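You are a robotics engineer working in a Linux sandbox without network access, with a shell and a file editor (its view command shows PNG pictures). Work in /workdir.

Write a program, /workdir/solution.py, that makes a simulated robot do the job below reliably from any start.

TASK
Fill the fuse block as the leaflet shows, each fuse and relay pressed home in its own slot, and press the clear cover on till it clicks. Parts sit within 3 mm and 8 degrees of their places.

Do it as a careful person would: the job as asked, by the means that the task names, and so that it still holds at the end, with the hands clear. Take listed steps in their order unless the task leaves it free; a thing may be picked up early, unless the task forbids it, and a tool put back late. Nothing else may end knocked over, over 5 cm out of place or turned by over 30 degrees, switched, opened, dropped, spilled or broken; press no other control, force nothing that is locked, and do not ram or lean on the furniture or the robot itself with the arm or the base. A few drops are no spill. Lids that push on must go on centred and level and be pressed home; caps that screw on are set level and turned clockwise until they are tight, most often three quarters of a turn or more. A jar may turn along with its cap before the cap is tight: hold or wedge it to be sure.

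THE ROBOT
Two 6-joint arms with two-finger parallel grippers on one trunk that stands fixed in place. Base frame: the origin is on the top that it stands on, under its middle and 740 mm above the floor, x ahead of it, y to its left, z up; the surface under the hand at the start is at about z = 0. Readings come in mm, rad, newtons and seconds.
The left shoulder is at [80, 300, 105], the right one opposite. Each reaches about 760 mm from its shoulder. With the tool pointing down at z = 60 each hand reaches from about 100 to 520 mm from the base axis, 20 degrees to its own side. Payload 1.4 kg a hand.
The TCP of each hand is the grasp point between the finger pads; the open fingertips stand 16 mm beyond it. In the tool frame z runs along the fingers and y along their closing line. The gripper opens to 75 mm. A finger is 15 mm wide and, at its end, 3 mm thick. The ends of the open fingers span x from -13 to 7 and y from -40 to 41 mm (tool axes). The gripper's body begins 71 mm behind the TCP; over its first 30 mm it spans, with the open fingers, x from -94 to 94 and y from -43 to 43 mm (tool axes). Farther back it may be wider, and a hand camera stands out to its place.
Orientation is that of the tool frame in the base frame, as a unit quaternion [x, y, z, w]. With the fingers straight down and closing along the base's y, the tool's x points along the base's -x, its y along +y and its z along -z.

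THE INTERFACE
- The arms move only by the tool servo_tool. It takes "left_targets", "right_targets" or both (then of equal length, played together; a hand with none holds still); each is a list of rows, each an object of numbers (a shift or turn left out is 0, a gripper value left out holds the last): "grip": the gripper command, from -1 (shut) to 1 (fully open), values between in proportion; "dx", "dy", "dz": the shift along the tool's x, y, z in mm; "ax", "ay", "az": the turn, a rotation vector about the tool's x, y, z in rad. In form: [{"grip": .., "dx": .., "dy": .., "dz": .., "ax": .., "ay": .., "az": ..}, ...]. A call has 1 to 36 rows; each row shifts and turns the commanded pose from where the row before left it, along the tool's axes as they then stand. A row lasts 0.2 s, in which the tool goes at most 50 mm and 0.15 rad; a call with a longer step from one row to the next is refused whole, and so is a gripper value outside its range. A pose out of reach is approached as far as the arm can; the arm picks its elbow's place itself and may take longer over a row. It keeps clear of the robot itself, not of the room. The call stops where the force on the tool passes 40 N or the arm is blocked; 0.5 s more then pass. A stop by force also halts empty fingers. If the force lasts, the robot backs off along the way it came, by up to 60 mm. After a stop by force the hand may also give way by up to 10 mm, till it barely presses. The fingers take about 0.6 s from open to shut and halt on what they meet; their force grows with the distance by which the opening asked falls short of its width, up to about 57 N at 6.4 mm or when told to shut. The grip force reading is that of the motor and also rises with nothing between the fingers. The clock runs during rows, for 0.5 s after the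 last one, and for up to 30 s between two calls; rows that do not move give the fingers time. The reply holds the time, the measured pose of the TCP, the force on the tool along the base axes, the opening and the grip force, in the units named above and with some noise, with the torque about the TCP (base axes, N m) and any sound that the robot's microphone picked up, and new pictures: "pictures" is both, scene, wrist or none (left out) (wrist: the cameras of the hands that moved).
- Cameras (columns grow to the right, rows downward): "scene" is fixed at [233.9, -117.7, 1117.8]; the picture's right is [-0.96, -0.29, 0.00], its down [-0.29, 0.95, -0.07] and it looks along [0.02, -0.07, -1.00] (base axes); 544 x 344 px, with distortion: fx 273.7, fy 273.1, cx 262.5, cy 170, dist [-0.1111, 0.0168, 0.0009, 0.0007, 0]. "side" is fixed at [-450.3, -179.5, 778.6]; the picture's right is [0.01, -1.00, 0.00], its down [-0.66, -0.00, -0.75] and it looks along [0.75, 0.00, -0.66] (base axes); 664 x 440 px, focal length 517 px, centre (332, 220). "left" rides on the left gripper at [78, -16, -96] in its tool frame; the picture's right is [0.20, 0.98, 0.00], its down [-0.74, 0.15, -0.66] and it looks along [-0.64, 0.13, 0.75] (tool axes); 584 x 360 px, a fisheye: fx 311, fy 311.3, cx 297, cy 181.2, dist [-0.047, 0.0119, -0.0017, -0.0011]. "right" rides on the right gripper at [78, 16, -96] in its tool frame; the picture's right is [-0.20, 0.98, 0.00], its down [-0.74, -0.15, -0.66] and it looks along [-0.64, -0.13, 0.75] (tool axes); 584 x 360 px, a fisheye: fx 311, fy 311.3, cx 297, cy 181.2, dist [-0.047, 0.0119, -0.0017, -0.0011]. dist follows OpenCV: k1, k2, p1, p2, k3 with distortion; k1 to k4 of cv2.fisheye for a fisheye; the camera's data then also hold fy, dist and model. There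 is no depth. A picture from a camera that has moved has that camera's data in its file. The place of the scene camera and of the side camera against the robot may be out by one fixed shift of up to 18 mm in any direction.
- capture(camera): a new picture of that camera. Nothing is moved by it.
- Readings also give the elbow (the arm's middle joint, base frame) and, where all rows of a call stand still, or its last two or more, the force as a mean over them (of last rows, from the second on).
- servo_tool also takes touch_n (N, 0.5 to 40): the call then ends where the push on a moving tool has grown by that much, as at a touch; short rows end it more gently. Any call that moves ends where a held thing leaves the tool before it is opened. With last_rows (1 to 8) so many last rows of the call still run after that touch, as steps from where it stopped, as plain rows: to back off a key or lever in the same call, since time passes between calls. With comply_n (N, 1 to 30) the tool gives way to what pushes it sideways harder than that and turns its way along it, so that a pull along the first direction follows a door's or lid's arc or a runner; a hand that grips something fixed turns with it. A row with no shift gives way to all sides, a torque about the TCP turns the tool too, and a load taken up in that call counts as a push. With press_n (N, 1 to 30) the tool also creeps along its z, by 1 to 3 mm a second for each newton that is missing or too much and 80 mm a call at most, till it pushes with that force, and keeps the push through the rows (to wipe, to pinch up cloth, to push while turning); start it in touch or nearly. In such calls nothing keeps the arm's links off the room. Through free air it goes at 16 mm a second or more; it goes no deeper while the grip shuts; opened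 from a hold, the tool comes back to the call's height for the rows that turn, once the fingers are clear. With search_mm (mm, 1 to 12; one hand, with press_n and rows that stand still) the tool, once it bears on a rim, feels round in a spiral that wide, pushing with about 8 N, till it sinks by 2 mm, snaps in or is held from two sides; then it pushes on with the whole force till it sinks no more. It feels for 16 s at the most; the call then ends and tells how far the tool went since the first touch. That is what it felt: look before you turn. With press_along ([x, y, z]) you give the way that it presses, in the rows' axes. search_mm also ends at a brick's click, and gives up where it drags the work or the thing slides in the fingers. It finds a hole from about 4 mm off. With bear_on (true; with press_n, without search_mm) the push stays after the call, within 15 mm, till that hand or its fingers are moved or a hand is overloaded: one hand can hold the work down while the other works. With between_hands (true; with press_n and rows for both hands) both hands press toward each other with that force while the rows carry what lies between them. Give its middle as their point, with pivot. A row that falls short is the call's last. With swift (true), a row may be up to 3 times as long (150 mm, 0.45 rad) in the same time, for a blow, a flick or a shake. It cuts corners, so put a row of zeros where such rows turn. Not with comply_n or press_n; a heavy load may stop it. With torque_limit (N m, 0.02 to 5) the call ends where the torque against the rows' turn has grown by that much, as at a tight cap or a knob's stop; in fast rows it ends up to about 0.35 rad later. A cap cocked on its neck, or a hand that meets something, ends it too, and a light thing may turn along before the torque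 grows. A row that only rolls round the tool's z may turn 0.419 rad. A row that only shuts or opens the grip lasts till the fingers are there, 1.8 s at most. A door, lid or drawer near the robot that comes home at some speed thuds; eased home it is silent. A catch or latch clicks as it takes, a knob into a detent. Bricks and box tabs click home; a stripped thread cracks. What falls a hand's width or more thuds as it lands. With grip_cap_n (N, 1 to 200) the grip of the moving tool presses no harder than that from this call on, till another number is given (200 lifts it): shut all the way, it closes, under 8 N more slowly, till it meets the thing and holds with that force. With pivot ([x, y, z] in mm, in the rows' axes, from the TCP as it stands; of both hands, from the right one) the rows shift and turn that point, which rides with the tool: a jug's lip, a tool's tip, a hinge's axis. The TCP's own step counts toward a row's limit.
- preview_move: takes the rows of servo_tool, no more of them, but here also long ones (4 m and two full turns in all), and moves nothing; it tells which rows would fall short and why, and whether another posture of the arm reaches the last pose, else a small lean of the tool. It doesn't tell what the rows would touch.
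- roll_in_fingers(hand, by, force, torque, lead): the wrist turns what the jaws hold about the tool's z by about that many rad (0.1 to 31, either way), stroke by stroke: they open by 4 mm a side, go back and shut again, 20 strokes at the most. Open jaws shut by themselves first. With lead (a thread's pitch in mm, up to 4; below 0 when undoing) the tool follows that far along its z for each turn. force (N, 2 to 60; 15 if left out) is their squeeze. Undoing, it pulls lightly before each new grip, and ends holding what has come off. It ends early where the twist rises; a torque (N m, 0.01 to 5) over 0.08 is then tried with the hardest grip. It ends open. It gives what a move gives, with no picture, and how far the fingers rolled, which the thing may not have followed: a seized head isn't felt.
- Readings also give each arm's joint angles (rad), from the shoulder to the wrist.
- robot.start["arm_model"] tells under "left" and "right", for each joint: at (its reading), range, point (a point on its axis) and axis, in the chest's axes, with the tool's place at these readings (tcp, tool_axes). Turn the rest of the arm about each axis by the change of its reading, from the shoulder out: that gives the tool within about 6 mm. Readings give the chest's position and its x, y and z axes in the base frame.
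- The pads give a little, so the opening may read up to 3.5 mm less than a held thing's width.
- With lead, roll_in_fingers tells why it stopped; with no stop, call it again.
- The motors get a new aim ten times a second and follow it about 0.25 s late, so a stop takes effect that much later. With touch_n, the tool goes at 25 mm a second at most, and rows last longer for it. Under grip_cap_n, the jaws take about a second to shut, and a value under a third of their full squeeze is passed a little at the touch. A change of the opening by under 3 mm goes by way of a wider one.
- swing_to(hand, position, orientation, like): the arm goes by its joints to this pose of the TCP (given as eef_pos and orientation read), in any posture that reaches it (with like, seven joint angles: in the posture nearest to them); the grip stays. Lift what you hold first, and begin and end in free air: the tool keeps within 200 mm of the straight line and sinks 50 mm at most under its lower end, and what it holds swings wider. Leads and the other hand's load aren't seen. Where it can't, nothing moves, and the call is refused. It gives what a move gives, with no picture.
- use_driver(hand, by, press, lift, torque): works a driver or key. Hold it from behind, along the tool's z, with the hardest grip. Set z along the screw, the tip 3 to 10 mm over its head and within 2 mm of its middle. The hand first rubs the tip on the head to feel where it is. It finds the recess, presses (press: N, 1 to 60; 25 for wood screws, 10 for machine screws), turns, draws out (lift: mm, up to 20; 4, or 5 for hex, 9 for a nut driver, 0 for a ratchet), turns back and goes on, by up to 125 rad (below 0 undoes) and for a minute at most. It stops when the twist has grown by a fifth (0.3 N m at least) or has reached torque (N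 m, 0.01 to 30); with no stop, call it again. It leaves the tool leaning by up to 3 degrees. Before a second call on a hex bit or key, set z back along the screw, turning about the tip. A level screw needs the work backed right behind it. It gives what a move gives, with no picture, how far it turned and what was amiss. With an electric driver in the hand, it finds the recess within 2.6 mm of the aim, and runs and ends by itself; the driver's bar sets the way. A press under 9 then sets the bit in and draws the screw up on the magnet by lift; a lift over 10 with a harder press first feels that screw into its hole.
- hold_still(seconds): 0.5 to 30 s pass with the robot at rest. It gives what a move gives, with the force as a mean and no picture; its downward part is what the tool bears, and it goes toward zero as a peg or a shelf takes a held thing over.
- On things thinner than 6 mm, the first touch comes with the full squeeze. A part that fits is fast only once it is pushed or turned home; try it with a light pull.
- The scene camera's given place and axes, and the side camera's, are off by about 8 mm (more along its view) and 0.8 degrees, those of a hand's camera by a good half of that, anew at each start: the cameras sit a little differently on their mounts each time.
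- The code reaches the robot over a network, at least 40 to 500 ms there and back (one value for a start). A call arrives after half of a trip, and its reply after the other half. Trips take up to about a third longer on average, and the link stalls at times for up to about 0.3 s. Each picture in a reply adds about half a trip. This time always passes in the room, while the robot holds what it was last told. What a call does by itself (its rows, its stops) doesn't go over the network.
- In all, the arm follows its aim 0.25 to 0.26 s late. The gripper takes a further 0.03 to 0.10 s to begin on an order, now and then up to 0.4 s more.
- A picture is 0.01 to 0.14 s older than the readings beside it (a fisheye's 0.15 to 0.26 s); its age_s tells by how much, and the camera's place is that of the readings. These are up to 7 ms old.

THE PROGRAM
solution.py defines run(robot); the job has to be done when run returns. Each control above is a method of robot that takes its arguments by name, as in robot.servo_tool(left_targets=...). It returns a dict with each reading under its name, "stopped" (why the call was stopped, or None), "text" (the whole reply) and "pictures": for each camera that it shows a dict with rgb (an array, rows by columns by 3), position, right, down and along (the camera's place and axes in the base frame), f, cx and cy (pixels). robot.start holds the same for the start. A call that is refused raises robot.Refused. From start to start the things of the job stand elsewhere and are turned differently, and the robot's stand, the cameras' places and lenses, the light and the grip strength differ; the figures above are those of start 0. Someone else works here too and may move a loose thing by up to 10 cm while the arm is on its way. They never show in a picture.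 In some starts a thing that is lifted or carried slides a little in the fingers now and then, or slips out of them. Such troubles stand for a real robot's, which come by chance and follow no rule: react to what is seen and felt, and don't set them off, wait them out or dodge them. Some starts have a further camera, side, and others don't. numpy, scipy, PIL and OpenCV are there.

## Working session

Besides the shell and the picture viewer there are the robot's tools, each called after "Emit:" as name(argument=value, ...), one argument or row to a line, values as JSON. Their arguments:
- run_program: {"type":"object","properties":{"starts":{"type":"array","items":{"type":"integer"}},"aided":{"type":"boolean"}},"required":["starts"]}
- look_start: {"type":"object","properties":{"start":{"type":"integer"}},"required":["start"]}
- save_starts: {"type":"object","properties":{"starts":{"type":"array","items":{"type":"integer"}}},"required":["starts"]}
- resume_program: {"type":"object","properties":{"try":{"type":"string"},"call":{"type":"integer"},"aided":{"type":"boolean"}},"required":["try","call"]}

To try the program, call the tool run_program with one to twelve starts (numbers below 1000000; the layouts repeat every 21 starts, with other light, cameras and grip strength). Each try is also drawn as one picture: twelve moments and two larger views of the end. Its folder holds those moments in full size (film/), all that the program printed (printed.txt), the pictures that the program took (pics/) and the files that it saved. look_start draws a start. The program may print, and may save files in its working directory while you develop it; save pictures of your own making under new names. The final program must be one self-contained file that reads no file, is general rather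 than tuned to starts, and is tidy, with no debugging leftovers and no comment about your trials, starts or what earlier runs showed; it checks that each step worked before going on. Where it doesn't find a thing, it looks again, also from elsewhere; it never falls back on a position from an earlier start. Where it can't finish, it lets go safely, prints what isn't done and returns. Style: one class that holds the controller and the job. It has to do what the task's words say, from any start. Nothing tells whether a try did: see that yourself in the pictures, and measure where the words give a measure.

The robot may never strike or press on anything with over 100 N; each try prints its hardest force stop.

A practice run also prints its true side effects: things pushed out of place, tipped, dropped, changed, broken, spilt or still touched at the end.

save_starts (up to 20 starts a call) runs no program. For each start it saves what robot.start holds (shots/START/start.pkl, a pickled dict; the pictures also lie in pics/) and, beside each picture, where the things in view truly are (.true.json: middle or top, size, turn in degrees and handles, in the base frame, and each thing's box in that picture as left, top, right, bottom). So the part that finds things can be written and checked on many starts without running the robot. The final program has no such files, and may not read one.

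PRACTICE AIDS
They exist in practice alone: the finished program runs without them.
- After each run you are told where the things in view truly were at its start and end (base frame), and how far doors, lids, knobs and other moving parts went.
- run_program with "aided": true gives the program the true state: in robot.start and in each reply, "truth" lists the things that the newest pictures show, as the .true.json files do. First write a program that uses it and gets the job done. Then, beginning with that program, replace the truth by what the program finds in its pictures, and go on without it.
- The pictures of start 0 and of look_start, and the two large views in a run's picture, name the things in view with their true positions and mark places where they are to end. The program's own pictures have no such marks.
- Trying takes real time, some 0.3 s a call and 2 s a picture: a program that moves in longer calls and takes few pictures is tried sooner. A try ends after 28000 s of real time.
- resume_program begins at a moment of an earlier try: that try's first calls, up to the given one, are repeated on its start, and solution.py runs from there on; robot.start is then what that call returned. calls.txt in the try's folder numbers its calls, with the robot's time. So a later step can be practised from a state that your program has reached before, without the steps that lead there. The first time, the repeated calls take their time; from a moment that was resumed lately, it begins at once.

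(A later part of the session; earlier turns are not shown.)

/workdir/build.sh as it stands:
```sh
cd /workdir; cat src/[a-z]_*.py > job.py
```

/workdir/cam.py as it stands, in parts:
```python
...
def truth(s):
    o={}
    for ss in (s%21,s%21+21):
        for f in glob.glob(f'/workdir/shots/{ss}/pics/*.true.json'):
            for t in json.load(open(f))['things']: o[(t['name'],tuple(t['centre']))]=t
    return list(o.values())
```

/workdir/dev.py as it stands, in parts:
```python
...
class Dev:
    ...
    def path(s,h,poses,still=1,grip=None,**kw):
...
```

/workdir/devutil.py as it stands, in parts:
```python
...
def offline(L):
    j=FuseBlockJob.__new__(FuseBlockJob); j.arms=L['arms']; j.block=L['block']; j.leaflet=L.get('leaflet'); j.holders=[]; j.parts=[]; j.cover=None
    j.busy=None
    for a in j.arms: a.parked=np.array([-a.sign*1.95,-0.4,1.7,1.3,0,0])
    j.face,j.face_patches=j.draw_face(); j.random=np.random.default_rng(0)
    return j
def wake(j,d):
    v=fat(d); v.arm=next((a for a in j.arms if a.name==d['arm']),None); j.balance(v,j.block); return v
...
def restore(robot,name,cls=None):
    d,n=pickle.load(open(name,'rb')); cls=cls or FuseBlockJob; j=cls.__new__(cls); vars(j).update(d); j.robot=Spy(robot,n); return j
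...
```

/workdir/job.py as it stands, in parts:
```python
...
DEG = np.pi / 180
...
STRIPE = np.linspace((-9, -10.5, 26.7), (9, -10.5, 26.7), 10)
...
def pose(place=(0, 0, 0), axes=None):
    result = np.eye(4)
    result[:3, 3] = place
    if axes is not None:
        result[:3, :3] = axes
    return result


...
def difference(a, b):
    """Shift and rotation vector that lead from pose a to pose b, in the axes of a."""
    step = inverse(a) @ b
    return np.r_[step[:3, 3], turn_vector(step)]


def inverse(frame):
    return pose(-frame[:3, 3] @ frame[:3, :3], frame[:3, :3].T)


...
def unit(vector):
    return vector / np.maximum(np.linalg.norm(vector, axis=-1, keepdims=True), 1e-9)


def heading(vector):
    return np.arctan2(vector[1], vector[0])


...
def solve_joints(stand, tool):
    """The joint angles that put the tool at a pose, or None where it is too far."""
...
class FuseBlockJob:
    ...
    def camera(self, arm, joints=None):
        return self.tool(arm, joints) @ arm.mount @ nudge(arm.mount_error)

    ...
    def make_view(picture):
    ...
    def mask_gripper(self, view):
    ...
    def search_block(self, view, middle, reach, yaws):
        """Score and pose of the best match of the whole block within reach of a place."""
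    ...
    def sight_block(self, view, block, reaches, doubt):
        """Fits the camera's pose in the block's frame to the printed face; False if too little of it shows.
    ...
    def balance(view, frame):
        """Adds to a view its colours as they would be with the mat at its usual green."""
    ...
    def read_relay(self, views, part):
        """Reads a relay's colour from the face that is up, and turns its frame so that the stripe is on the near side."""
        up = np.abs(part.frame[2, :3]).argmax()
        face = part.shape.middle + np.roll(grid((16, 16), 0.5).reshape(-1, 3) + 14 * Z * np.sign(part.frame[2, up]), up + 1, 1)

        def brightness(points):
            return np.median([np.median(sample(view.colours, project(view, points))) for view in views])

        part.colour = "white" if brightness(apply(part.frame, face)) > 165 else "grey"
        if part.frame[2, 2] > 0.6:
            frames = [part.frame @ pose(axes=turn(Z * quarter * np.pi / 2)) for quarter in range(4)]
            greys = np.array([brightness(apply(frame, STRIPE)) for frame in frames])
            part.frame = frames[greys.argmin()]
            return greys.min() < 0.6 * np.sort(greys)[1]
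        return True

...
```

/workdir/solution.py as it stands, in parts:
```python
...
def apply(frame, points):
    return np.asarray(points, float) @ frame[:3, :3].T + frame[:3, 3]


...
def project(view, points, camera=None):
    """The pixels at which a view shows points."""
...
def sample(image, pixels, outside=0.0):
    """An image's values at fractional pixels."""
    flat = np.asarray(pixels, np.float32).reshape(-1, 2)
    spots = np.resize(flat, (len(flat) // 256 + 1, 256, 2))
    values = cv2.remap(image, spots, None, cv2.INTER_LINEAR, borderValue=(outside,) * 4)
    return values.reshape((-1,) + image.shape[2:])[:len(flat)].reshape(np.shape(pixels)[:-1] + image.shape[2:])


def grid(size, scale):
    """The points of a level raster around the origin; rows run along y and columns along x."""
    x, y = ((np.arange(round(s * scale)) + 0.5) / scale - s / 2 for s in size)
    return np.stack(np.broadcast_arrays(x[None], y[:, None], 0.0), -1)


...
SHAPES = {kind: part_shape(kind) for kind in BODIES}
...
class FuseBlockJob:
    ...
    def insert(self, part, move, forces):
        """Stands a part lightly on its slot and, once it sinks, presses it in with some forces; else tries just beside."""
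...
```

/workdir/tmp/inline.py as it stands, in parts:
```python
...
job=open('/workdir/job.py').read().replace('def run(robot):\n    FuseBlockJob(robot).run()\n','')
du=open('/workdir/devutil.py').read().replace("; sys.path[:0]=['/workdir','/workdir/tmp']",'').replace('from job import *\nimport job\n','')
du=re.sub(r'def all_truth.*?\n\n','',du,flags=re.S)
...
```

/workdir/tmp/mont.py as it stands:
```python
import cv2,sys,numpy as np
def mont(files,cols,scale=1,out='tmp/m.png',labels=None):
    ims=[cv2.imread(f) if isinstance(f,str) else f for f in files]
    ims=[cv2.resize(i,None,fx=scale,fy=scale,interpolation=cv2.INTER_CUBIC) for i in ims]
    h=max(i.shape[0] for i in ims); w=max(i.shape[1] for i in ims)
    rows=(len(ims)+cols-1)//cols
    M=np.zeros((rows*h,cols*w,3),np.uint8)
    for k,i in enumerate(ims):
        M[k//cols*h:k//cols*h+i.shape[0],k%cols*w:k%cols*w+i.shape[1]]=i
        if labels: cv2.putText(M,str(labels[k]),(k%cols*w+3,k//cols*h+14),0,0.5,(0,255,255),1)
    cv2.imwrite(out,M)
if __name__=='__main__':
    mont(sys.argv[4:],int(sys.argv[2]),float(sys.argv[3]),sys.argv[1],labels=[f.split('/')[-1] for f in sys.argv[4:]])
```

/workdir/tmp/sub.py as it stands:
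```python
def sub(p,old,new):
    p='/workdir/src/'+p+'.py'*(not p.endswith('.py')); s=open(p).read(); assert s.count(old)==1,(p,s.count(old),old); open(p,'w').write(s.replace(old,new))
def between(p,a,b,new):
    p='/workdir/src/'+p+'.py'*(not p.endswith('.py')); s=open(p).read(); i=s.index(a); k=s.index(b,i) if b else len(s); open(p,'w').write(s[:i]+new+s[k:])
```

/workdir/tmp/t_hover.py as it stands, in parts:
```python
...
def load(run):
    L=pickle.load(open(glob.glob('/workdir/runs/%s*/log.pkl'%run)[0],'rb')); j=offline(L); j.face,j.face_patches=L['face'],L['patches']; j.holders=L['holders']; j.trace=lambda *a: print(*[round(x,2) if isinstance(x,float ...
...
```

```bash
cd /workdir; cat src/f_find.py; sed -n 1,45p src/e_fit.py; grep -n "resolve relay" runs/041_start56/out.txt | cut -c1-150
```

```text
    # ---- Looking for the things on the table ----

    def screens(self):
        """The frames and boxes that hide what lies behind them."""
        posts = [box((80, 80, 1200))] + [box((80, 80, 160), arm.base * (1, 1, 0)) for arm in self.arms]
        return [(self.block, [box((*BODY_SIZE, FACE_Z - 1), -FACE_Z * Z)]), (pose(), posts),
                (self.leaflet @ pose(axes=turn(-X * LEAN)), [box((LEAFLET_SIZE[0], 4, LEAFLET_SIZE[1]), 2 * Y)])]

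    def shows(self, view, points):
        """How well a view shows points, from 0 where they are hidden or far to 1."""
        sight = view.pose[:3, 3] - points
        distance = np.linalg.norm(sight, axis=1)
        worth = sample(view.free, project(view, points)) * ramp(distance, 750, 280) * ramp(sight[:, 2] / distance, 0.25, 0.7)
        for frame, boxes in self.screens():
            chosen, local = np.flatnonzero(worth), inverse(frame)
            worth[chosen] *= ~hidden_by(np.array(boxes), apply(local, points[chosen]), apply(local, view.pose[:3, 3]))
        return worth

    def look_at(self, targets, distances, merit):
        """Takes the view with the most merit among those that the busy arm can take of the targets, or None."""
        arm = self.busy
        options, trial = [], Record(**vars(arm.sightings[0]))
        self.set_opening(arm, FULL_OPENING)
        for attempt in range(1500):
            target = targets[self.random.integers(len(targets))]
            yaw = heading(target - arm.base) + self.random.uniform(-2.0, 2.0)
            axes = downward(yaw, self.random.uniform(-0.7, 0.7), self.random.uniform(-0.6, 0.6))
            joints = self.viewpoint(arm, target, self.random.uniform(*distances) + attempt / 10, axes, self.random.uniform(0.1, 0.35))
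            if joints is not None:
                trial.pose = self.camera(arm, joints)
                options.append((merit(trial) / (1 + 0.15 * np.abs(joints - arm.command).max()), joints))
            if len(options) == 60:
                break
        for worth, joints in sorted(options, key=lambda option: -option[0])[:3]:
            try:
                if worth > 0:
                    self.travel(arm, joints, still=1)
                    return self.look(arm)
            except Setback:
                continue
        return None

    def scan(self, views, points, most):
        """Adds views until the points have been shown well twice, as far as they can be."""
        lack = np.maximum(1.4 - sum(self.shows(view, points) for view in views), 0) * np.ones(len(points))
        for _ in range(most):
            if lack.sum() < 0.03 * len(points):
                break
            view = self.look_at(points[lack > 0], (250, 450),
                                lambda trial: np.minimum(self.shows(trial, points), lack).sum() - 0.015 * len(points))
            if view is None:
                break
            views.append(view)
            lack = np.maximum(lack - self.shows(view, points), 0)
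            self.trace('scan', lack.sum() / len(points))

    def table_points(self):
        """Points over the part of the table where loose things can lie."""
        points = apply(self.block, grid(SEARCH_SIZE, 1 / 35).reshape(-1, 3)) * (1, 1, 0) + 12 * Z
        behind = apply(inverse(self.leaflet), points)
        points = points[(np.abs(behind[:, 0]) > LEAFLET_SIZE[0] / 2) | (behind[:, 1] < 0)]
        points[(np.abs(apply(inverse(self.block), points)[:, :2]) < np.array(BODY_SIZE) / 2).all(1), 2] += FACE_Z
        solids = [solid(frame, *each) for frame, boxes in self.screens() for each in boxes]
        return points[(distance_to_solids(points, solids) > 5) & (points[:, 0] > -30)]

    @staticmethod
    def covered(view, things):
        """The pixels of a view that look onto any of the things, each being a frame with boxes."""
        size, eye = np.array(view.grey.shape[::-1]), view.pose[:3, 3]
        ways = rays(view, grid(size, 1 / 3)[..., :2] + (size - 1) / 2)
        hits = np.zeros(ways.shape[:2], np.float32)
        for frame, boxes in things:
            local, boxes = inverse(frame), np.array(boxes)
            sight, reach = apply(frame, boxes.mean((0, 1))) - eye, np.linalg.norm(np.ptp(boxes, axis=(0, 1)))
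            near = np.linalg.norm(np.cross(ways, sight), axis=-1) < reach
            hits[near] += hidden_by(boxes, apply(local, eye + 1500 * ways[near]), apply(local, eye))
        return cv2.resize(hits, size) > 0.1

    def unexplained(self, view, colour):
        """The pixels of a view where nothing that is known already could show a colour."""
        known = self.covered(view, self.screens()[-1:] + [(part.frame, part.shape.boxes + ((-1.5,) * 3, (1.5,) * 3))
                                                          for part in self.parts + [self.cover] if part and part.sure])
        if colour in HUES:
            return view.free * ~known
        things = self.screens() + [(frame, [each + ((-2, -2, 0), (2, 2, 1))]) for frame, each in self.fixtures()]
        things += [(pose(), [box((76, 206, 8), arm.base * (1, 1, 0)) for arm in self.arms] + [box((110, 110, 60))]),
                   (self.frames(view.arm, view.joints)[1], [box((110, 110, 340), -40 * Z)]),
                   (self.leaflet, [box((LEAFLET_SIZE[0], 180, 6), 90 * Y)])]
        pale = cv2.morphologyEx(np.uint8(view.colours.min(-1) > 80), cv2.MORPH_OPEN, np.ones((7, 7), np.uint8)) > 0
        on_block = pale & self.covered(view, self.screens()[:1])
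        return view.free * ~known * (on_block | ~self.covered(view, things))

    def evidence(self, views, colour, heights):
        """For each height, a map of the bench: how well the views agree that a colour is there."""
        points = apply(self.block, grid(BENCH_SIZE, 1 / CELL)) * (1, 1, 0)
        totals = np.zeros((2, len(heights), points[..., 0].size), np.float32)
        for view in views:
            unexplained, paint = self.unexplained(view, colour), self.paint(view, colour)
            images = unexplained * (cv2.dilate(paint, None) if colour in HUES else paint), unexplained
            for level, height in enumerate(heights):
                if height not in view.maps:
                    raised = points.reshape(-1, 3) + height * Z
                    weight = self.shows(view, raised).astype(np.float32)
                    chosen = np.flatnonzero(weight).astype(np.int32)
                    view.maps[height] = chosen, weight[chosen], project(view, raised[chosen]).astype(np.float32)
                chosen, weight, pixels = view.maps[height]
                for total, image in zip(totals, images):
                    total[level, chosen] += weight * sample(image, pixels)
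        return (totals[0] / (totals[1] + 0.15)).reshape(len(heights), *points.shape[:2])

    def find_patches(self, evidence, size, gap, count, least):
        """The scores and level poses of the best rectangles in a map that are clear a gap away from their rim."""
        points = grid((2 * CELL * int(max(size) * 0.72 / CELL + gap / CELL + 6) + CELL,) * 2, 1 / CELL)
        yaws = np.arange(0, np.pi, 6 / max(size)) if size[0] != size[1] else [0]
        scores = []
        for yaw in yaws:
            beyond = (np.abs(points @ turn(Z * yaw))[..., :2] - np.array(size) / 2).max(-1)
            inside, ring = ramp(beyond, CELL / 2, -CELL / 2), (beyond > gap) & (beyond < gap + 12)
            scores.append(cv2.filter2D(evidence, -1, inside / inside.sum() - ring / ring.sum()))
        best, scores, found = np.argmax(scores, 0), np.max(scores, 0), []
        places = grid(BENCH_SIZE, 1 / CELL) - FACE_Z * Z
        while len(found) < count and scores.max() > least:
            at = np.unravel_index(scores.argmax(), scores.shape)
            found.append((scores[at], self.block @ pose(places[at], turn(Z * yaws[best[at]]))))
            scores[np.linalg.norm(places - places[at], axis=-1) < max(size) + 8] = 0
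        return found

    def best_views(self, views, points, count):
        """The views that show points best, from different sides."""
        middle, chosen = np.mean(points, 0), []
        sights = np.array([view.pose[:3, 3] - middle for view in views]).reshape(-1, 3)
        worth = np.array([self.shows(view, points).mean() ** 2 for view in views]) / np.linalg.norm(sights, axis=1) ** 2
        while len(chosen) < count and worth.max(initial=0) > 1e-7:
            chosen.append(views[worth.argmax()])
            worth *= np.minimum(np.linalg.norm(unit(sights) - unit(sights[worth.argmax()]), axis=1) / 0.6, 1) ** 2
        return chosen[::-1]

    def fit_level(self, views, shape, frame, colour, reaches):
        """Fits a shape that stands level on the table to views."""
        def prior(new):
            return np.r_[new[2, :2] / 0.004, (new[2, 3] - frame[2, 3]) / 0.5]

        return self.fit_shape(views, shape, frame, colour, prior, reaches)[0]

    def find_cover(self, views):
        """Finds the cover by its handle."""
        self.cover = None
        for _, frame in self.find_patches(self.evidence(views, "black", [LID[2] + 12])[0], BODIES["cover"][:2], 8, 1, 0.4):
            frame = self.fit_level(self.best_views(views, frame[None, :3, 3] + 70 * Z, 2), SHAPES["cover"],
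                                   shifted(frame, LID[2] * Z), "black", (8, 5, 3, 0, 0))
            self.cover = self.make_part("cover", "black", frame)
            self.cover.sure = True

    def find_furnishings(self, views):
        """Finds the leaflet and the holders."""
        self.leaflet = self.find_leaflet(views, self.leaflet, [((160, 130), 8, range(-8, 9, 2)), ((24, 24), 3, np.arange(-2, 2.1, 0.5))])
        self.holders = []
        pale = self.evidence(views, "grey", [HOLDERS[0][2]])[0]
        for size in HOLDERS:
            for _, frame in self.find_patches(pale, size[:2], 2, 1, 0.55):
                shape = make_shape([box(size)], 6)
                frame = self.fit_level(self.best_views(views, apply(frame, shape.corners[1::2]), 3), shape, frame, "grey", (8, 5, 3, 0, 0))
                self.holders.append(Record(frame=frame, shape=shape))
                local = apply(inverse(frame) @ self.block, grid(BENCH_SIZE, 1 / CELL))[..., :2]
                pale[(np.abs(local) < np.array(size[:2]) / 2 + 6).all(-1)] = 0

    @staticmethod
    def make_part(kind, colour, frame):
        return Record(kind=kind, colour=colour, shape=SHAPES[kind], frame=frame, sure=False, flat=True, home=False, carried=False,
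                      failures=0)

    # ---- Fitting shapes to pictures ----

    @staticmethod
    def paint(view, colour):
        """How much each pixel of a balanced view has a colour, from 0 to 1."""
        if colour not in view.paints:
            hue, saturation, value = cv2.split(cv2.cvtColor(cv2.GaussianBlur(view.colours, (0, 0), 0.6), cv2.COLOR_RGB2HSV))
            if colour in HUES:
                off = np.abs((hue - HUES[colour] + 180) % 360 - 180)
                near = ramp(off, 30, 20) if colour in ("green", "blue") else ramp(off, 15, 10)
                least = {"red": 0.25, "blue": 0.25, "green": 0.35}.get(colour, 0.33)
                amount = near * ramp(saturation - 8 / (value + 1), least, least + 0.12)
            elif colour == "brass":
                amount = ramp(np.abs(hue - 45), 30, 20) * ramp(saturation, 0.2, 0.35)
            elif colour == "black":
                amount = ramp(value, 55, 35) * ramp(view.off_mat, 0.08, 0.2)
            else:
                amount = ramp(view.off_mat, 0.1, 0.24) * ramp(saturation, 0.4, 0.3) * ramp(value, 25, 45)
            for old in list(view.paints)[:-1]:
                del view.paints[old]
            view.paints[colour] = amount.astype(np.float32)
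        return view.paints[colour]

    def in_sight(self, view, points):
        """Which points are in the picture and not behind the gripper."""
        pixels = project(view, points)
        inside = ((pixels > 4) & (pixels < np.array(view.grey.shape[::-1]) - 5)).all(-1)
        if view.arm is None or not len(points):
            return inside
        eye = (view.arm.mount @ nudge(view.arm.mount_error))
        local = apply(eye @ inverse(view.pose), points)
        levels = np.r_[np.arange(17.0, -30, -1.5), np.arange(-30, -90, -5)]
        share = (levels - local[:, 2:]) / (eye[2, 3] - local[:, 2:] + 1e-9)
        x, y = (local[:, axis, None] + share * (eye[axis, 3] - local[:, axis, None]) for axis in (0, 1))
        z, back, thickness = np.array(FINGER_PROFILE[::-1]).T
        beside = np.abs(y) - view.opening / 2
        finger = (beside > -1) & (beside < np.interp(levels, z, thickness) + 1)
        blocked = (finger | (levels < -55) & (np.abs(y) < 66)) & (share > 0) & (share < 1)
        return inside & ~(blocked & (x < FINGER_FRONT + 1) & (x > np.interp(levels, z, back) - 1)).any(1)

    def outline(self, view, shape, frame, blades=True):
        """The visible points on a shape's outline: their numbers, their pixels and the way outward from these."""
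        eye = apply(inverse(frame), view.pose[:3, 3])
        facing = (shape.faces @ eye - (shape.faces * shape.points[:, None]).sum(-1)) > 0
        chosen = np.flatnonzero((facing[:, 0] != facing[:, 1]) & (shape.on_body | blades))
25:      resolve relay grey True [ 0.87  0.36  0.86 -0.1   0.75 -0.11  0.44  0.  ] True
29:      resolve relay grey True [ 1.01  0.54  0.98 -0.71  0.93  0.    0.27  0.  ] True
33:      resolve relay grey True [ 0.71  0.27  0.95 -1.28  0.67 -0.11  0.21  0.  ] True
333:      resolve relay grey True [ 0.97  0.65  0.95 -0.21  0.88 -0.11  0.34  0.  ] True
342:      resolve relay grey True [ 0.11 -0.06  0.15 -3.64  0.26 -0.11  0.17  0.  ] False
344:      resolve relay grey True [-0.05 -0.11  0.   -5.19  0.2  -0.11  0.2   0.  ] False
347:      resolve relay grey True [ -0.05  -0.11   0.05 -19.81   0.2    0.     0.18   0.  ] False
349:      resolve relay grey True [ 0.12  0.12  0.03  2.49  0.31 -0.79  0.06  0.  ] False
351:      resolve relay grey True [  0.03  -0.1    0.03 -26.47   0.3    0.     0.1    0.  ] False
353:      resolve relay grey True [  0.23   0.08   0.   -25.51   0.47   0.     0.2    0.  ] False
356:      resolve relay grey True [ 0.06 -0.03  0.23  4.65  0.36 -0.2   0.03  0.  ] False
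358:      resolve relay grey True [0.14 0.   0.26 3.15 0.27 0.   0.04 0.  ] False
387:      resolve relay grey False [ 0.76  0.69  0.95 -2.46  0.85  0.    0.49  0.  ] False
389:      resolve relay grey True [ 0.8   0.65  0.96 -0.87  0.82 -0.27  0.05  0.  ] True
393:      resolve relay grey True [ 0.65  0.37  0.85 -0.02  0.61  0.    0.14  0.  ] True
396:      resolve relay grey True [ 0.71  0.41 -0.   -0.46  0.68  0.    0.07  0.  ] False
398:      resolve relay grey True [ 0.77  0.5  -0.    0.03  0.75  0.    0.08  0.  ] False
402:      resolve relay grey True [ 0.32  0.12  0.16 -3.41  0.47  0.    0.06  0.  ] False
404:      resolve relay grey True [ 1.01  0.68  0.96 -0.56  0.88 -0.2   0.52  0.  ] True
442:      resolve relay grey False [ 0.28  0.22  0.95 -0.12  0.53 -0.68  0.03  0.  ] False
444:      resolve relay grey True [ 1.05  0.72  0.97 -0.54  0.95 -0.19  0.42  0.  ] True
448:      resolve relay grey True [ 0.07 -0.1   0.    4.32  0.21  0.    0.33  0.  ] False
450:      resolve relay grey True [-0.12 -0.2  -0.02 25.79  0.12  0.    0.2   0.  ] False
454:      resolve relay grey True [ 0.19  0.19  0.04  1.58  0.26 -0.8   0.18  0.  ] False
456:      resolve relay grey True [ 0.29  0.25  0.01 -1.83  0.34 -0.43  0.14  0.  ] False
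458:      resolve relay grey True [ 1.06  0.74  0.97  0.35  0.97 -0.26  0.44  0.  ] True
488:      resolve relay grey True [ 0.84  0.5   0.9  -0.32  0.7  -0.11  0.51  0.  ] True
492:      resolve relay grey True [ 1.11  0.8   0.98 -0.8   0.99  0.    0.4   0.  ] True
495:      resolve relay grey True [ 1.13  0.77  0.97 -0.65  0.99 -0.2   0.55  0.  ] True
499:      resolve relay grey True [ 0.11 -0.08  0.   -3.29  0.26 -0.2   0.12  0.  ] False
501:      resolve relay grey True [ 0.   -0.11  0.01 -4.75  0.23  0.    0.16  0.  ] False
504:      resolve relay grey True [ 0.17  0.16 -0.09 -2.03  0.32 -0.81  0.06  0.  ] False
506:      resolve relay grey True [ 0.17  0.08 -0.   -2.47  0.24 -0.2   0.12  0.  ] False
510:      resolve relay grey True [-0.17 -0.25 -0.   22.7   0.11  0.    0.06  0.  ] False
512:      resolve relay grey True [-0.14 -0.25 -0.   10.04  0.12  0.    0.15  0.  ] False
537:      resolve relay white True [ 0.98  0.75  0.66 -0.06  0.89 -0.11  0.33  0.  ] True
542:      resolve relay grey True [ 0.78  0.45  0.87  0.73  0.71 -0.27  0.39  0.  ] True
546:      resolve relay grey True [  0.03  -0.07  -0.3  -21.7    0.31   0.     0.05   0.  ] False
548:      resolve relay grey True [ 0.17  0.16 -0.04 -3.1   0.39 -0.86  0.3   0.  ] False
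551:      resolve relay grey True [ 0.19  0.12  0.06  2.15  0.26 -0.2   0.04  0.  ] False
553:      resolve relay grey True [ 0.07 -0.15  0.06  3.54  0.17 -0.11  0.28  0.  ] False
555:      resolve relay white True [ 0.72  0.46  0.96  2.39  0.72 -0.2   0.33  0.  ] True
```

```bash
cd /workdir; cat > tmp/t_white.py <<'E'
import sys,glob; sys.path.insert(0,'/workdir')
from devutil import *
from cam import truth
import solution
rows=[]
for d in sorted(glob.glob('runs/03[5-9]_*')+glob.glob('runs/04*')):
    try: L=pickle.load(open(d+'/log.pkl','rb'))
    except Exception as e: continue
    j=offline(L); s=int(d.split('start')[1])%21
    T=[t for t in truth(s) if 'cube' in t['name']]
    for r in L['log']:
        if r['what']!='resolve' or r['kind']!='relay' or not r['sure']: continue
        S=SHAPES['relay']; c=apply(r['frame'],S.middle)
        TT=[t for t in (r['truth'] or []) if 'cube' in t['name']]+T
        t=min(TT,key=lambda t:np.linalg.norm((c-t['centre'])[:2]))
        if np.linalg.norm((c-t['centre'])[:2])>25: continue
        f=r['frame']; up=np.abs(f[2,:3]).argmax()
        face=S.middle+np.roll(grid((16,16),0.5).reshape(-1,3)+14*Z*np.sign(f[2,up]),up+1,1)
        out=[]
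        for v in r['views']:
            v=wake(j,v); px=project(v,apply(f,face))
            ring=grid((160,160),0.1).reshape(-1,3)+c*(1,1,0); rp=project(v,ring); ok=(sample(v.free,rp)>.99)&(sample(v.off_mat,rp)<0.12)
            loc=np.percentile(sample(v.colours,rp)[ok][:,1],60) if ok.sum()>10 else np.nan
            col=np.median(sample(v.colours,px),0)
            out.append((np.median(col),np.median(sample(v.rgb,px)),loc,np.median(col)*115/loc,col[2]/col[0]))
        out=np.array(out)
        print(d[5:],t['name'][:5],r['colour'],'tilt',t['tilt'],'bal',out[:,0].round(),'raw',out[:,1].round(),'rel',out[:,3].round(),'b/r',out[:,4].round(2))
E
python3 tmp/t_white.py > tmp/white.txt; grep "white [wg]" tmp/white.txt | cut -c1-150 | head -60;  grep "grey  [wg]" tmp/white.txt | cut -c1-150 | awk 'NR%3==0' | head -40
```

```text
035_start0 white white tilt 0 bal [185. 193. 141.] raw [189. 173. 130.] rel [200. 209. 162.] b/r [1.01 1.   0.97]
035_start13 white white tilt 0 bal [186. 170. 140.] raw [175. 142. 150.] rel [202. 200. 199.] b/r [1.01 0.98 0.99]
035_start14 white grey tilt 0 bal [ 63. 164. 118.] raw [ 61. 122. 107.] rel [ 76. 176. 163.] b/r [1.   0.99 0.96]
035_start15 white white tilt 0 bal [195. 206. 200.] raw [249. 242. 239.] rel [180. 186. 189.] b/r [1.03 1.04 1.03]
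035_start4 white white tilt 90 bal [194. 190. 177.] raw [204. 179. 177.] rel [204. 184. 197.] b/r [1.02 1.01 1.  ]
035_start4 white white tilt 90 bal [213. 207.] raw [208. 190.] rel [189. 181.] b/r [1.05 1.03]
035_start4 white white tilt 0 bal [200. 153.] raw [185. 172.] rel [204. 190.] b/r [1.02 1.  ]
039_start21 white white tilt 0 bal [201. 222. 205.] raw [213. 197. 190.] rel [197. 199. 194.] b/r [0.99 0.99 0.98]
039_start23 white white tilt 0 bal [253. 118. 192.] raw [182. 102. 175.] rel [214. 151. 210.] b/r [0.97 0.92 1.  ]
039_start23 white white tilt 0 bal [228. 211. 149.] raw [193. 164. 140.] rel [221. 217. 162.] b/r [0.99 0.98 0.95]
039_start26 white white tilt 0 bal [221. 202. 187.] raw [167. 164. 138.] rel [264. 253. 219.] b/r [1.03 1.   1.01]
039_start33 white white tilt 0 bal [188. 188. 185.] raw [164. 183. 163.] rel [191. 226. 211.] b/r [0.98 1.   0.98]
039_start33 white white tilt 0 bal [196. 150.] raw [217. 127.] rel [225. 159.] b/r [1.05 0.97]
039_start35 white white tilt 0 bal [177. 187. 168.] raw [182. 180. 176.] rel [190. 205. 191.] b/r [0.99 0.98 0.98]
039_start40 white white tilt 0 bal [223. 214. 167.] raw [176. 179. 124.] rel [250. 201. 177.] b/r [1.   1.   0.96]
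040_start43 white grey tilt 0 bal [155. 140. 192.] raw [211. 233. 216.] rel [182. 181. 190.] b/r [1.02 1.02 1.01]
040_start43 white white tilt 0 bal [182. 173.] raw [204. 195.] rel [191. 179.] b/r [1. 1.]
040_start45 white white tilt 0 bal [177. 151. 167.] raw [222. 175. 186.] rel [200. 169. 193.] b/r [1.02 0.99 0.99]
040_start46 white grey tilt 90 bal [178. 163. 153.] raw [207. 159. 141.] rel [200. 174. 160.] b/r [1.03 1.01 0.99]
040_start46 white white tilt 90 bal [190. 143. 207.] raw [191. 143. 197.] rel [192. 164. 225.] b/r [1.03 1.   1.05]
040_start46 white white tilt 90 bal [181. 179.] raw [184. 185.] rel [168. 181.] b/r [1.05 1.04]
040_start46 white white tilt 0 bal [209. 159.] raw [196. 172.] rel [209. 202.] b/r [1.05 1.01]
040_start53 white white tilt 0 bal [214. 209. 149.] raw [196. 193. 168.] rel [197. 210. 184.] b/r [1.   1.   0.97]
040_start53 white white tilt 0 bal [153. 187.] raw [149. 145.] rel [189. 188.] b/r [0.98 0.99]
040_start53 white white tilt 0 bal [199. 152.] raw [161. 178.] rel [ nan 185.] b/r [0.99 0.97]
040_start53 white white tilt 0 bal [199. 158.] raw [151. 156.] rel [181. 190.] b/r [0.96 0.97]
040_start53 white white tilt 0 bal [184. 208.] raw [164. 165.] rel [189. 198.] b/r [0.99 1.  ]
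040_start53 white white tilt 0 bal [177. 189.] raw [173. 189.] rel [177. 208.] b/r [1.01 1.04]
040_start54 white white tilt 0 bal [216. 195. 289.] raw [167. 140. 212.] rel [253. 226. 299.] b/r [0.99 0.99 1.06]
040_start54 white white tilt 0 bal [221. 128.] raw [167. 108.] rel [225. 152.] b/r [1.04 0.95]
040_start59 white white tilt 0 bal [199. 187. 208.] raw [201. 193. 189.] rel [195. 179. 192.] b/r [1.   0.99 1.  ]
041_start48 white white tilt 0 bal [208. 174. 137.] raw [169. 147. 115.] rel [234. 189. 172.] b/r [1.05 1.03 0.98]
041_start49 white white tilt 0 bal [215. 182. 184.] raw [176. 137. 156.] rel [229. 190. 236.] b/r [0.98 0.98 0.97]
041_start50 white white tilt 0 bal [216. 195. 182.] raw [166. 150. 133.] rel [215. 207. 203.] b/r [1.04 1.03 1.  ]
041_start51 white white tilt 0 bal [209. 213. 168.] raw [176. 169. 145.] rel [212. 224. 186.] b/r [1.01 1.   1.  ]
041_start55 white white tilt 0 bal [200. 200. 150.] raw [164. 151. 148.] rel [203. 210. 194.] b/r [0.98 0.98 0.98]
041_start56 white grey tilt 0 bal [224. 115. 164.] raw [153. 104. 118.] rel [211. 167. 181.] b/r [0.99 0.92 0.95]
041_start56 white grey tilt 0 bal [161. 128.] raw [129. 119.] rel [206. 180.] b/r [1.   0.93]
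041_start56 white grey tilt 0 bal [157. 161. 128.] raw [119. 129. 119.] rel [191. 206. 180.] b/r [0.95 1.   0.93]
041_start56 white grey tilt 0 bal [167. 141.] raw [118.  98.] rel [186. 157.] b/r [0.95 0.94]
041_start56 white grey tilt 0 bal [144. 167. 144.] raw [119. 118. 127.] rel [182. 187. 200.] b/r [0.95 0.95 0.96]
041_start56 white grey tilt 0 bal [154. 166.] raw [124. 116.] rel [182. 182.] b/r [0.95 0.95]
041_start56 white grey tilt 0 bal [166. 156. 179.] raw [116. 126. 129.] rel [183. 184. 199.] b/r [0.95 0.95 0.96]
041_start56 white white tilt 0 bal [195. 171. 181.] raw [170. 143. 131.] rel [198. 212. 205.] b/r [0.99 0.97 0.97]
041_start56 white white tilt 0 bal [171. 193. 180.] raw [144. 160. 131.] rel [212. 205. 205.] b/r [0.97 0.99 0.97]
035_start13 grey  grey tilt 0 bal [124. 116. 107.] raw [126. 104.  93.] rel [127. 122. 133.] b/r [1.11 1.12 1.12]
035_start14 grey  grey tilt 0 bal [126. 120. 108.] raw [109. 112. 104.] rel [140. 138. 132.] b/r [1.13 1.11 1.13]
035_start15 grey  grey tilt 0 bal [142. 120.] raw [182. 145.] rel [151. 115.] b/r [1.04 1.12]
035_start4 grey  grey tilt 90 bal [170. 132.] raw [189. 129.] rel [184. 126.] b/r [1.14 1.13]
035_start5 grey  grey tilt 0 bal [125. 110. 139.] raw [93. 94. 95.] rel [127. 133. 121.] b/r [1.09 1.1  1.11]
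039_start23 grey  grey tilt 0 bal [120. 119. 121.] raw [ 83.  94. 100.] rel [127. 158. 141.] b/r [1.06 1.09 1.1 ]
039_start26 grey  grey tilt 0 bal [131. 101. 110.] raw [99. 83. 75.] rel [134. 123. 109.] b/r [1.1  1.1  1.11]
039_start35 grey  grey tilt 0 bal [159. 125. 124.] raw [169. 117. 130.] rel [156. 122. 122.] b/r [1.1  1.1  1.11]
039_start40 grey  grey tilt 90 bal [146. 156.] raw [111. 128.] rel [137. 133.] b/r [1.11 1.11]
040_start43 grey  grey tilt 0 bal [133. 109. 136.] raw [158. 117. 126.] rel [135. 112. 134.] b/r [1.1 1.1 1.1]
040_start46 grey  grey tilt 0 bal [155.  94.  91.] raw [182.  92. 101.] rel [144. 119. 110.] b/r [1.16 1.12 1.09]
040_start46 grey  grey tilt 0 bal [117. 108.] raw [122. 122.] rel [115. 115.] b/r [1.13 1.14]
040_start46 grey  grey tilt 0 bal [118. 101.] raw [115. 107.] rel [131. 123.] b/r [1.12 1.13]
040_start54 grey  grey tilt 90 bal [129. 114. 126.] raw [92. 84. 99.] rel [141. 121. 132.] b/r [1.11 1.1  1.1 ]
040_start59 grey  grey tilt 0 bal [173. 130. 128.] raw [172. 121. 118.] rel [162. 136. 138.] b/r [1.07 1.09 1.1 ]
041_start49 grey  grey tilt 0 bal [149. 128. 114.] raw [124. 122.  95.] rel [136. 132. 115.] b/r [1.11 1.11 1.1 ]
041_start50 grey  grey tilt 0 bal [123. 124. 119.] raw [95. 87. 81.] rel [139. 132. 130.] b/r [1.09 1.13 1.13]
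041_start51 grey  grey tilt 0 bal [124. 123.] raw [122.  95.] rel [125. 117.] b/r [1.1  1.11]
041_start56 grey  grey tilt 0 bal [167. 155. 126.] raw [117. 137.  98.] rel [146. 172. 127.] b/r [1.1  1.15 1.1 ]
041_start56 grey  grey tilt 0 bal [ 86. 113.] raw [88. 93.] rel [142. 141.] b/r [1.12 1.1 ]
```

```bash
cd /workdir; python3 - <<'E'
import re,numpy as np
R=[]
for l in open('tmp/white.txt'):
    a=[np.array(x.split(),float) for x in re.findall(r'\[(.*?)\]',l)]
    R.append((l.split()[1],a,l))
print(len(R))
for k in (0,2,4,6,8,12,100):
  for name,i in (('bal',0),('rel',2)):
    s=[(c,np.nanmedian(np.log(a[i]/160)-k*np.log(a[3]/1.06))) for c,a,l in R]
    w=np.array([v for c,v in s if c=='white']); g=np.array([v for c,v in s if c=='grey'])
    print(k,name,'white min %.2f mean %.2f sd %.2f | grey max %.2f mean %.2f sd %.2f  d=%.1f'%(w.min(),w.mean(),w.std(),g.max(),g.mean(),g.std(),(w.mean()-g.mean())/(w.std()+g.std())))
E
```

```text
107
0 bal white min -0.30 mean 0.11 sd 0.12 | grey max -0.03 mean -0.24 sd 0.11  d=1.5
0 rel white min 0.02 mean 0.20 sd 0.08 | grey max 0.04 mean -0.18 sd 0.08  d=2.3
2 bal white min -0.11 mean 0.24 sd 0.11 | grey max -0.14 mean -0.33 sd 0.11  d=2.7
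2 rel white min 0.11 mean 0.33 sd 0.09 | grey max -0.10 mean -0.27 sd 0.08  d=3.5
4 bal white min 0.09 mean 0.37 sd 0.12 | grey max -0.22 mean -0.42 sd 0.11  d=3.5
4 rel white min 0.14 mean 0.46 sd 0.12 | grey max -0.20 mean -0.36 sd 0.08  d=3.9
6 bal white min 0.20 mean 0.50 sd 0.14 | grey max -0.29 mean -0.51 sd 0.12  d=3.8
6 rel white min 0.17 mean 0.59 sd 0.17 | grey max -0.23 mean -0.45 sd 0.10  d=3.9
8 bal white min 0.23 mean 0.64 sd 0.19 | grey max -0.35 mean -0.60 sd 0.13  d=3.8
8 rel white min 0.20 mean 0.72 sd 0.22 | grey max -0.24 mean -0.54 sd 0.12  d=3.8
12 bal white min 0.29 mean 0.91 sd 0.29 | grey max -0.42 mean -0.79 sd 0.17  d=3.7
12 rel white min 0.26 mean 0.99 sd 0.33 | grey max -0.35 mean -0.73 sd 0.15  d=3.6
100 bal white min 1.54 mean 6.72 sd 2.61 | grey max -2.00 mean -4.76 sd 1.17  d=3.0
100 rel white min 1.51 mean 6.82 sd 2.66 | grey max -1.99 mean -4.70 sd 1.17  d=3.0
```

```bash
cd /workdir; python3 - <<'E'
import sys; sys.path.insert(0,'/workdir/tmp')
from sub import *
sub('f_parts','''        def brightness(points):
            return np.median([np.median(sample(view.colours, project(view, points))) for view in views])

        part.colour = "white" if brightness(apply(part.frame, face)) > 165 else "grey"
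''','''        def colours(points):
            return np.array([np.median(sample(view.colours, project(view, points)), 0) for view in views]) + 1

        # Grey is darker than white and, which tells more in uneven light, bluer.
        red, green, blue = colours(apply(part.frame, face)).T
        part.colour = "white" if np.median(green * (red / blue) ** 6) > 113 else "grey"
''')
sub('f_parts','greys = np.array([brightness(apply(frame, STRIPE)) for frame in frames])','greys = np.array([np.median(colours(apply(frame, STRIPE))) for frame in frames])')
E
ls runs/041_start56/pics/*right.png | tr '\n' ' ' | sed 's#runs/041_start56/pics/##g' | cut -c1-600; ls runs/041_start56/pics/*right.png | sed -n '2,13p' | xargs python3 tmp/mont.py tmp/m.png 4 0.8
```

```text
000_right.png 1024_right.png 1026_right.png 1028_right.png 1030_right.png 1032_right.png 1034_right.png 1036_right.png 1038_right.png 1040_right.png 1043_right.png 1046_right.png 1049_right.png 1053_right.png 1056_right.png 1059_right.png 1062_right.png 1065_right.png 1068_right.png 1072_right.png 1075_right.png 1080_right.png 1083_right.png 1086_right.png 1089_right.png 1092_right.png 1095_right.png 1098_right.png 576_right.png 578_right.png 580_right.png 582_right.png 584_right.png 586_right.png 589_right.png 592_right.png 594_right.png 596_right.png 598_right.png 600_right.png 602_right.png
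```

View /workdir/tmp/m.png

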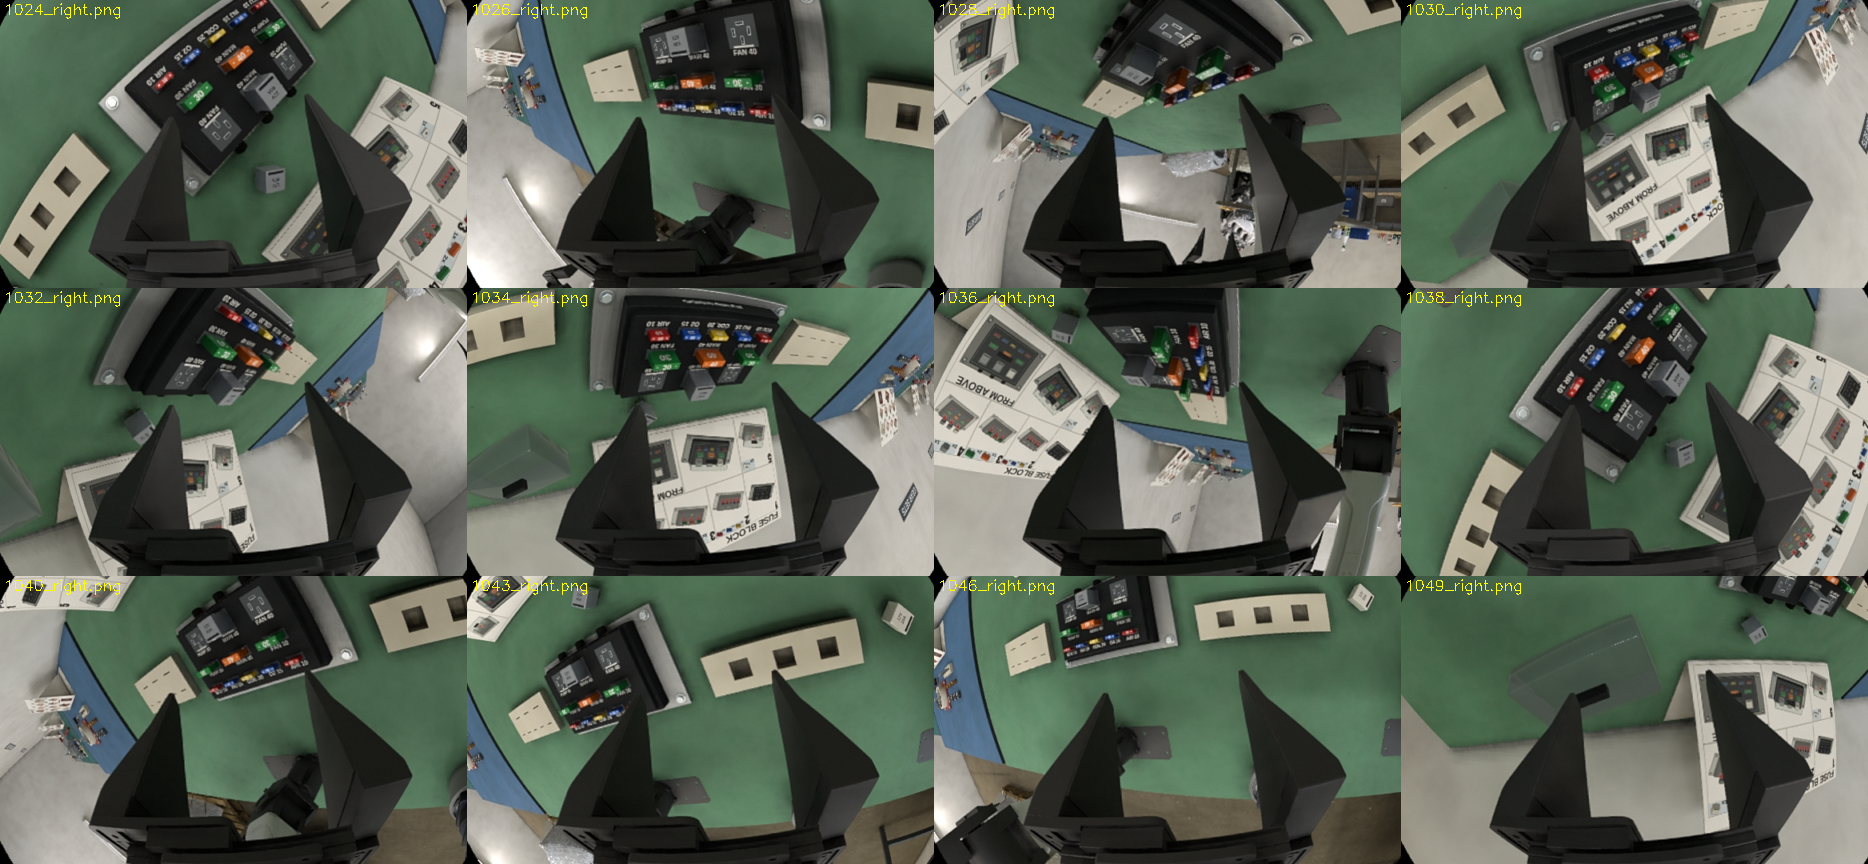

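```bash
cd /workdir; sh build.sh; ls runs/041_start56/state_* | tr '\n' ' '; cat runs/041_start56/pics/576_right.json | head -c 700; echo; cat > tmp/t_cal.py <<'E'
import sys,glob,json; sys.path.insert(0,'/workdir')
from devutil import *
class R: start=None; Refused=Exception
j=restore(R(),'runs/041_start56/state_430.pkl')
L=pickle.load(open('runs/041_start56/log.pkl','rb'))
arm=j.helper; good=[a for a in L['arms'] if a.name=='right'][0]
print(good.offsets/DEG,good.mount_error,good.stand_error,good.calibrated)
fs=sorted(glob.glob('runs/041_start56/pics/*_right.json'),key=lambda f:int(f.split('/')[-1].split('_')[0]))[1:]
ims=[]
for f in fs[:int(sys.argv[1])]:
    d=json.load(open(f)); d['rgb']=cv2.imread(f.replace('json','png'))[:,:,::-1]
    v=j.make_view(d); v.arm=arm; v.opening=75
    joints=solve_joints(pose(arm.base),v.pose@inverse(arm.mount)); v.joints=joints
    true=j.camera(good,joints); v.pose=j.camera(arm,joints); j.mask_gripper(v); j.balance(v,j.block)
    expect=v.pose@inverse(true)@j.block
    yaw=heading(j.block[:,0]); s,b=j.search_block(v,j.block[:3,3],70,yaw+DEG*np.arange(-9,10,1.5))
    ok=j.sight_block(v,b,(7,3,1.5),30); n=getattr(v,'patches',0)
    ok2=j.sight_block(v,expect,(3,1.5),30)
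    print(f[-15:],'%.2f'%s,'search err',difference(expect,b)*(1,1,1,57,57,57),ok,n,'| from truth',ok2,getattr(v,'patches',0), 'elev %.0f'%(np.arcsin(unit(true[:3,3]-j.block[:3,3])[2])/DEG), (difference(inverse(j.block)@true,v.in_block)*(1,1,1,57,57,57)).round(1) if ok2 else '')
E
python3 tmp/t_cal.py 30
```

```text
runs/041_start56/state_1053.pkl runs/041_start56/state_1079.pkl runs/041_start56/state_1096.pkl runs/041_start56/state_1120.pkl runs/041_start56/state_115.pkl runs/041_start56/state_134.pkl runs/041_start56/state_153.pkl runs/041_start56/state_172.pkl runs/041_start56/state_190.pkl runs/041_start56/state_202.pkl runs/041_start56/state_231.pkl runs/041_start56/state_245.pkl runs/041_start56/state_311.pkl runs/041_start56/state_338.pkl runs/041_start56/state_359.pkl runs/041_start56/state_371.pkl runs/041_start56/state_409.pkl runs/041_start56/state_430.pkl runs/041_start56/state_579.pkl runs/041_start56/state_711.pkl runs/041_start56/state_863.pkl runs/041_start56/state_93.pkl {"position": [230.1, 155.7, 280.8], "right": [0.4569, 0.6915, 0.5595], "down": [0.6962, -0.6695, 0.2588], "along": [0.5536, 0.2713, -0.7874], "f": 311.0, "cx": 297.0, "cy": 181.2, "fy": 311.3, "dist": [-0.047, 0.0119, -0.0017, -0.0011], "model": "fisheye", "age_s": 0.198}
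[-0.3   0.   -0.06 -1.85 -0.62 -1.24] [-1.1   4.55 -1.44  0.    0.   -0.  ] [-1.26 -0.23  0.58 -0.01 -0.02] True
/576_right.json 0.45 search err [ 5.43 -3.27  9.77  2.94  1.45 -0.25] True 20 | from truth True 20 elev 57 [ 0.8  0.3  0.  -0.2 -0.1 -0.1]
/578_right.json 0.40 search err [ 9.32 -0.64 12.24  2.14  0.77 -0.25] True 22 | from truth True 22 elev 50 [ 0.2 -0.  -0.3  0.1 -0.   0. ]
/580_right.json 0.40 search err [11.5   4.6  10.8   2.07  1.22 -1.59] True 12 | from truth True 12 elev 52 [-0.9  2.1  1.   0.1  0.2 -0.1]
/582_right.json 0.29 search err [ 45.11 -33.25  11.85   3.04   1.29  -0.26] False 0 | from truth True 21 elev 24 [ 0.6 -0.6  0.1  0.   0.1 -0. ]
/584_right.json 0.24 search err [ 32.19 -35.73  11.78   2.07   1.09  -0.1 ] False 0 | from truth True 20 elev 32 [-0.4 -0.6  0.2 -0.1 -0.1  0. ]
/586_right.json 0.29 search err [  7.   -18.26   9.93   2.03   0.92   1.37] False 0 | from truth True 20 elev 35 [-0.6  0.6  0.4  0.  -0.   0.1]
/589_right.json 0.43 search err [ 57.91 -32.66   8.21   2.54   0.96   1.3 ] False 0 | from truth True 16 elev 55 [ 1.   1.2  0.5  0.  -0.   0.1]
/592_right.json 0.44 search err [33.2   1.93 12.88  2.79  1.35 -0.21] False 0 | from truth False 0 elev 31 
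/594_right.json 0.43 search err [29.65  0.12 11.58  2.89  1.57 -0.25] True 6 | from truth True 22 elev 30 [ 0.6 -0.4  0.3 -0.1  0.1 -0. ]
/596_right.json 0.29 search err [23.89 -5.83 12.52  3.07  1.56 -1.8 ] True 22 | from truth True 22 elev 30 [ 0.4 -0.9 -0.  -0.   0.1 -0.1]
/598_right.json 0.27 search err [ 18.54 -59.56  11.48   2.25   0.95   1.31] False 0 | from truth True 14 elev 30 [ 0.9 -0.1 -0.4 -0.2 -0.3 -0.1]
/600_right.json 0.43 search err [ 0.25 -3.23  9.5   2.13  1.03 -0.13] True 16 | from truth True 16 elev 60 [ 0.5  1.2  0.4  0.1 -0.1  0. ]
/602_right.json 0.41 search err [35.79  1.78 12.54  2.83  1.51 -1.72] True 4 | from truth True 5 elev 31 [-0.  -0.9  1.  -0.2  0.   0.3]
/604_right.json 0.33 search err [25.34  0.8  11.8   2.18  1.03 -0.13] True 4 | from truth True 17 elev 40 [-0.5 -0.6 -0.6 -0.1 -0.2  0.1]
/606_right.json 0.38 search err [38.7  -1.49 14.78  2.52  1.14 -1.64] True 8 | from truth True 20 elev 26 [ 0.7  0.5  0.5 -0.   0.1 -0.1]
/608_right.json 0.29 search err [ 66.78 -35.05  10.25   2.52   1.03   7.32] False 0 | from truth True 20 elev 40 [-0.6  0.4  0.7 -0.2 -0.  -0. ]
/610_right.json 0.36 search err [10.18  2.43 12.74  2.32  1.   -0.16] True 14 | from truth True 14 elev 50 [ 0.4  0.3 -0.4  0.2 -0.1  0. ]
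/613_right.json 0.34 search err [15.56 -5.86 11.62  1.99  1.12 -1.58] True 23 | from truth True 23 elev 37 [-0.2 -0.4 -0.1 -0.  -0.2 -0.1]
/615_right.json 0.43 search err [ 3.5  -1.15 10.33  2.51  1.2  -0.15] True 19 | from truth True 19 elev 61 [-0.9 -0.8 -0.7  0.1  0.1 -0.2]
/617_right.json 0.26 search err [  3.3  -34.46  10.21   2.53   1.2    1.36] False 0 | from truth True 20 elev 35 [-0.7  0.5  0.6 -0.1 -0.1  0. ]
/619_right.json 0.45 search err [34.2   1.59 12.82  2.67  1.42 -1.66] True 5 | from truth True 20 elev 27 [ 0.6 -0.1  0.6 -0.   0.1  0. ]
/621_right.json 0.52 search err [ 6.29 -0.18  9.84  3.17  1.49 -0.36] True 22 | from truth True 22 elev 59 [-0.1 -0.8 -0.1  0.1 -0.1 -0.2]
/623_right.json 0.17 search err [ 14.24 -60.8   11.75   2.6    1.07  -3.23] False 0 | from truth True 12 elev 26 [-0.6  0.   0.9 -0.2 -0.  -0. ]
/625_right.json 0.40 search err [30.58  4.27 12.9   2.61  1.38  1.35] True 5 | from truth True 15 elev 36 [ 0.8 -0.7  0.4 -0.2 -0.1  0.1]
/627_right.json 0.46 search err [ 6.56 -2.54 11.59  3.01  1.26 -0.28] True 22 | from truth True 22 elev 58 [ 0.   0.   0.1  0.  -0.  -0.1]
/629_right.json 0.29 search err [ -1.37 -36.19  11.4    2.27   1.31  -0.09] False 0 | from truth True 24 elev 40 [-1.2 -0.2  0.9 -0.2 -0.   0.1]
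/631_right.json 0.40 search err [  7.99 -30.48   8.83   2.61   1.36   1.34] False 0 | from truth True 21 elev 52 [ 0.4 -1.3 -0.9 -0.1  0.1 -0.2]
/633_right.json 0.37 search err [27.89  0.77 12.6   2.28  1.23 -0.09] True 6 | from truth True 21 elev 37 [-0.9 -0.4 -0.3  0.  -0.1  0.1]
/636_right.json 0.24 search err [ 30.49 -31.69  12.12   2.23   1.22  -7.59] False 0 | from truth True 21 elev 28 [-1.1 -0.3  0.9 -0.1  0.1  0. ]
/638_right.json 0.30 search err [27.5   0.42 11.39  2.87  1.56  2.7 ] False 0 | from truth True 6 elev 33 [-0.7  0.1 -1.2  0.1  0.   0.2]
```

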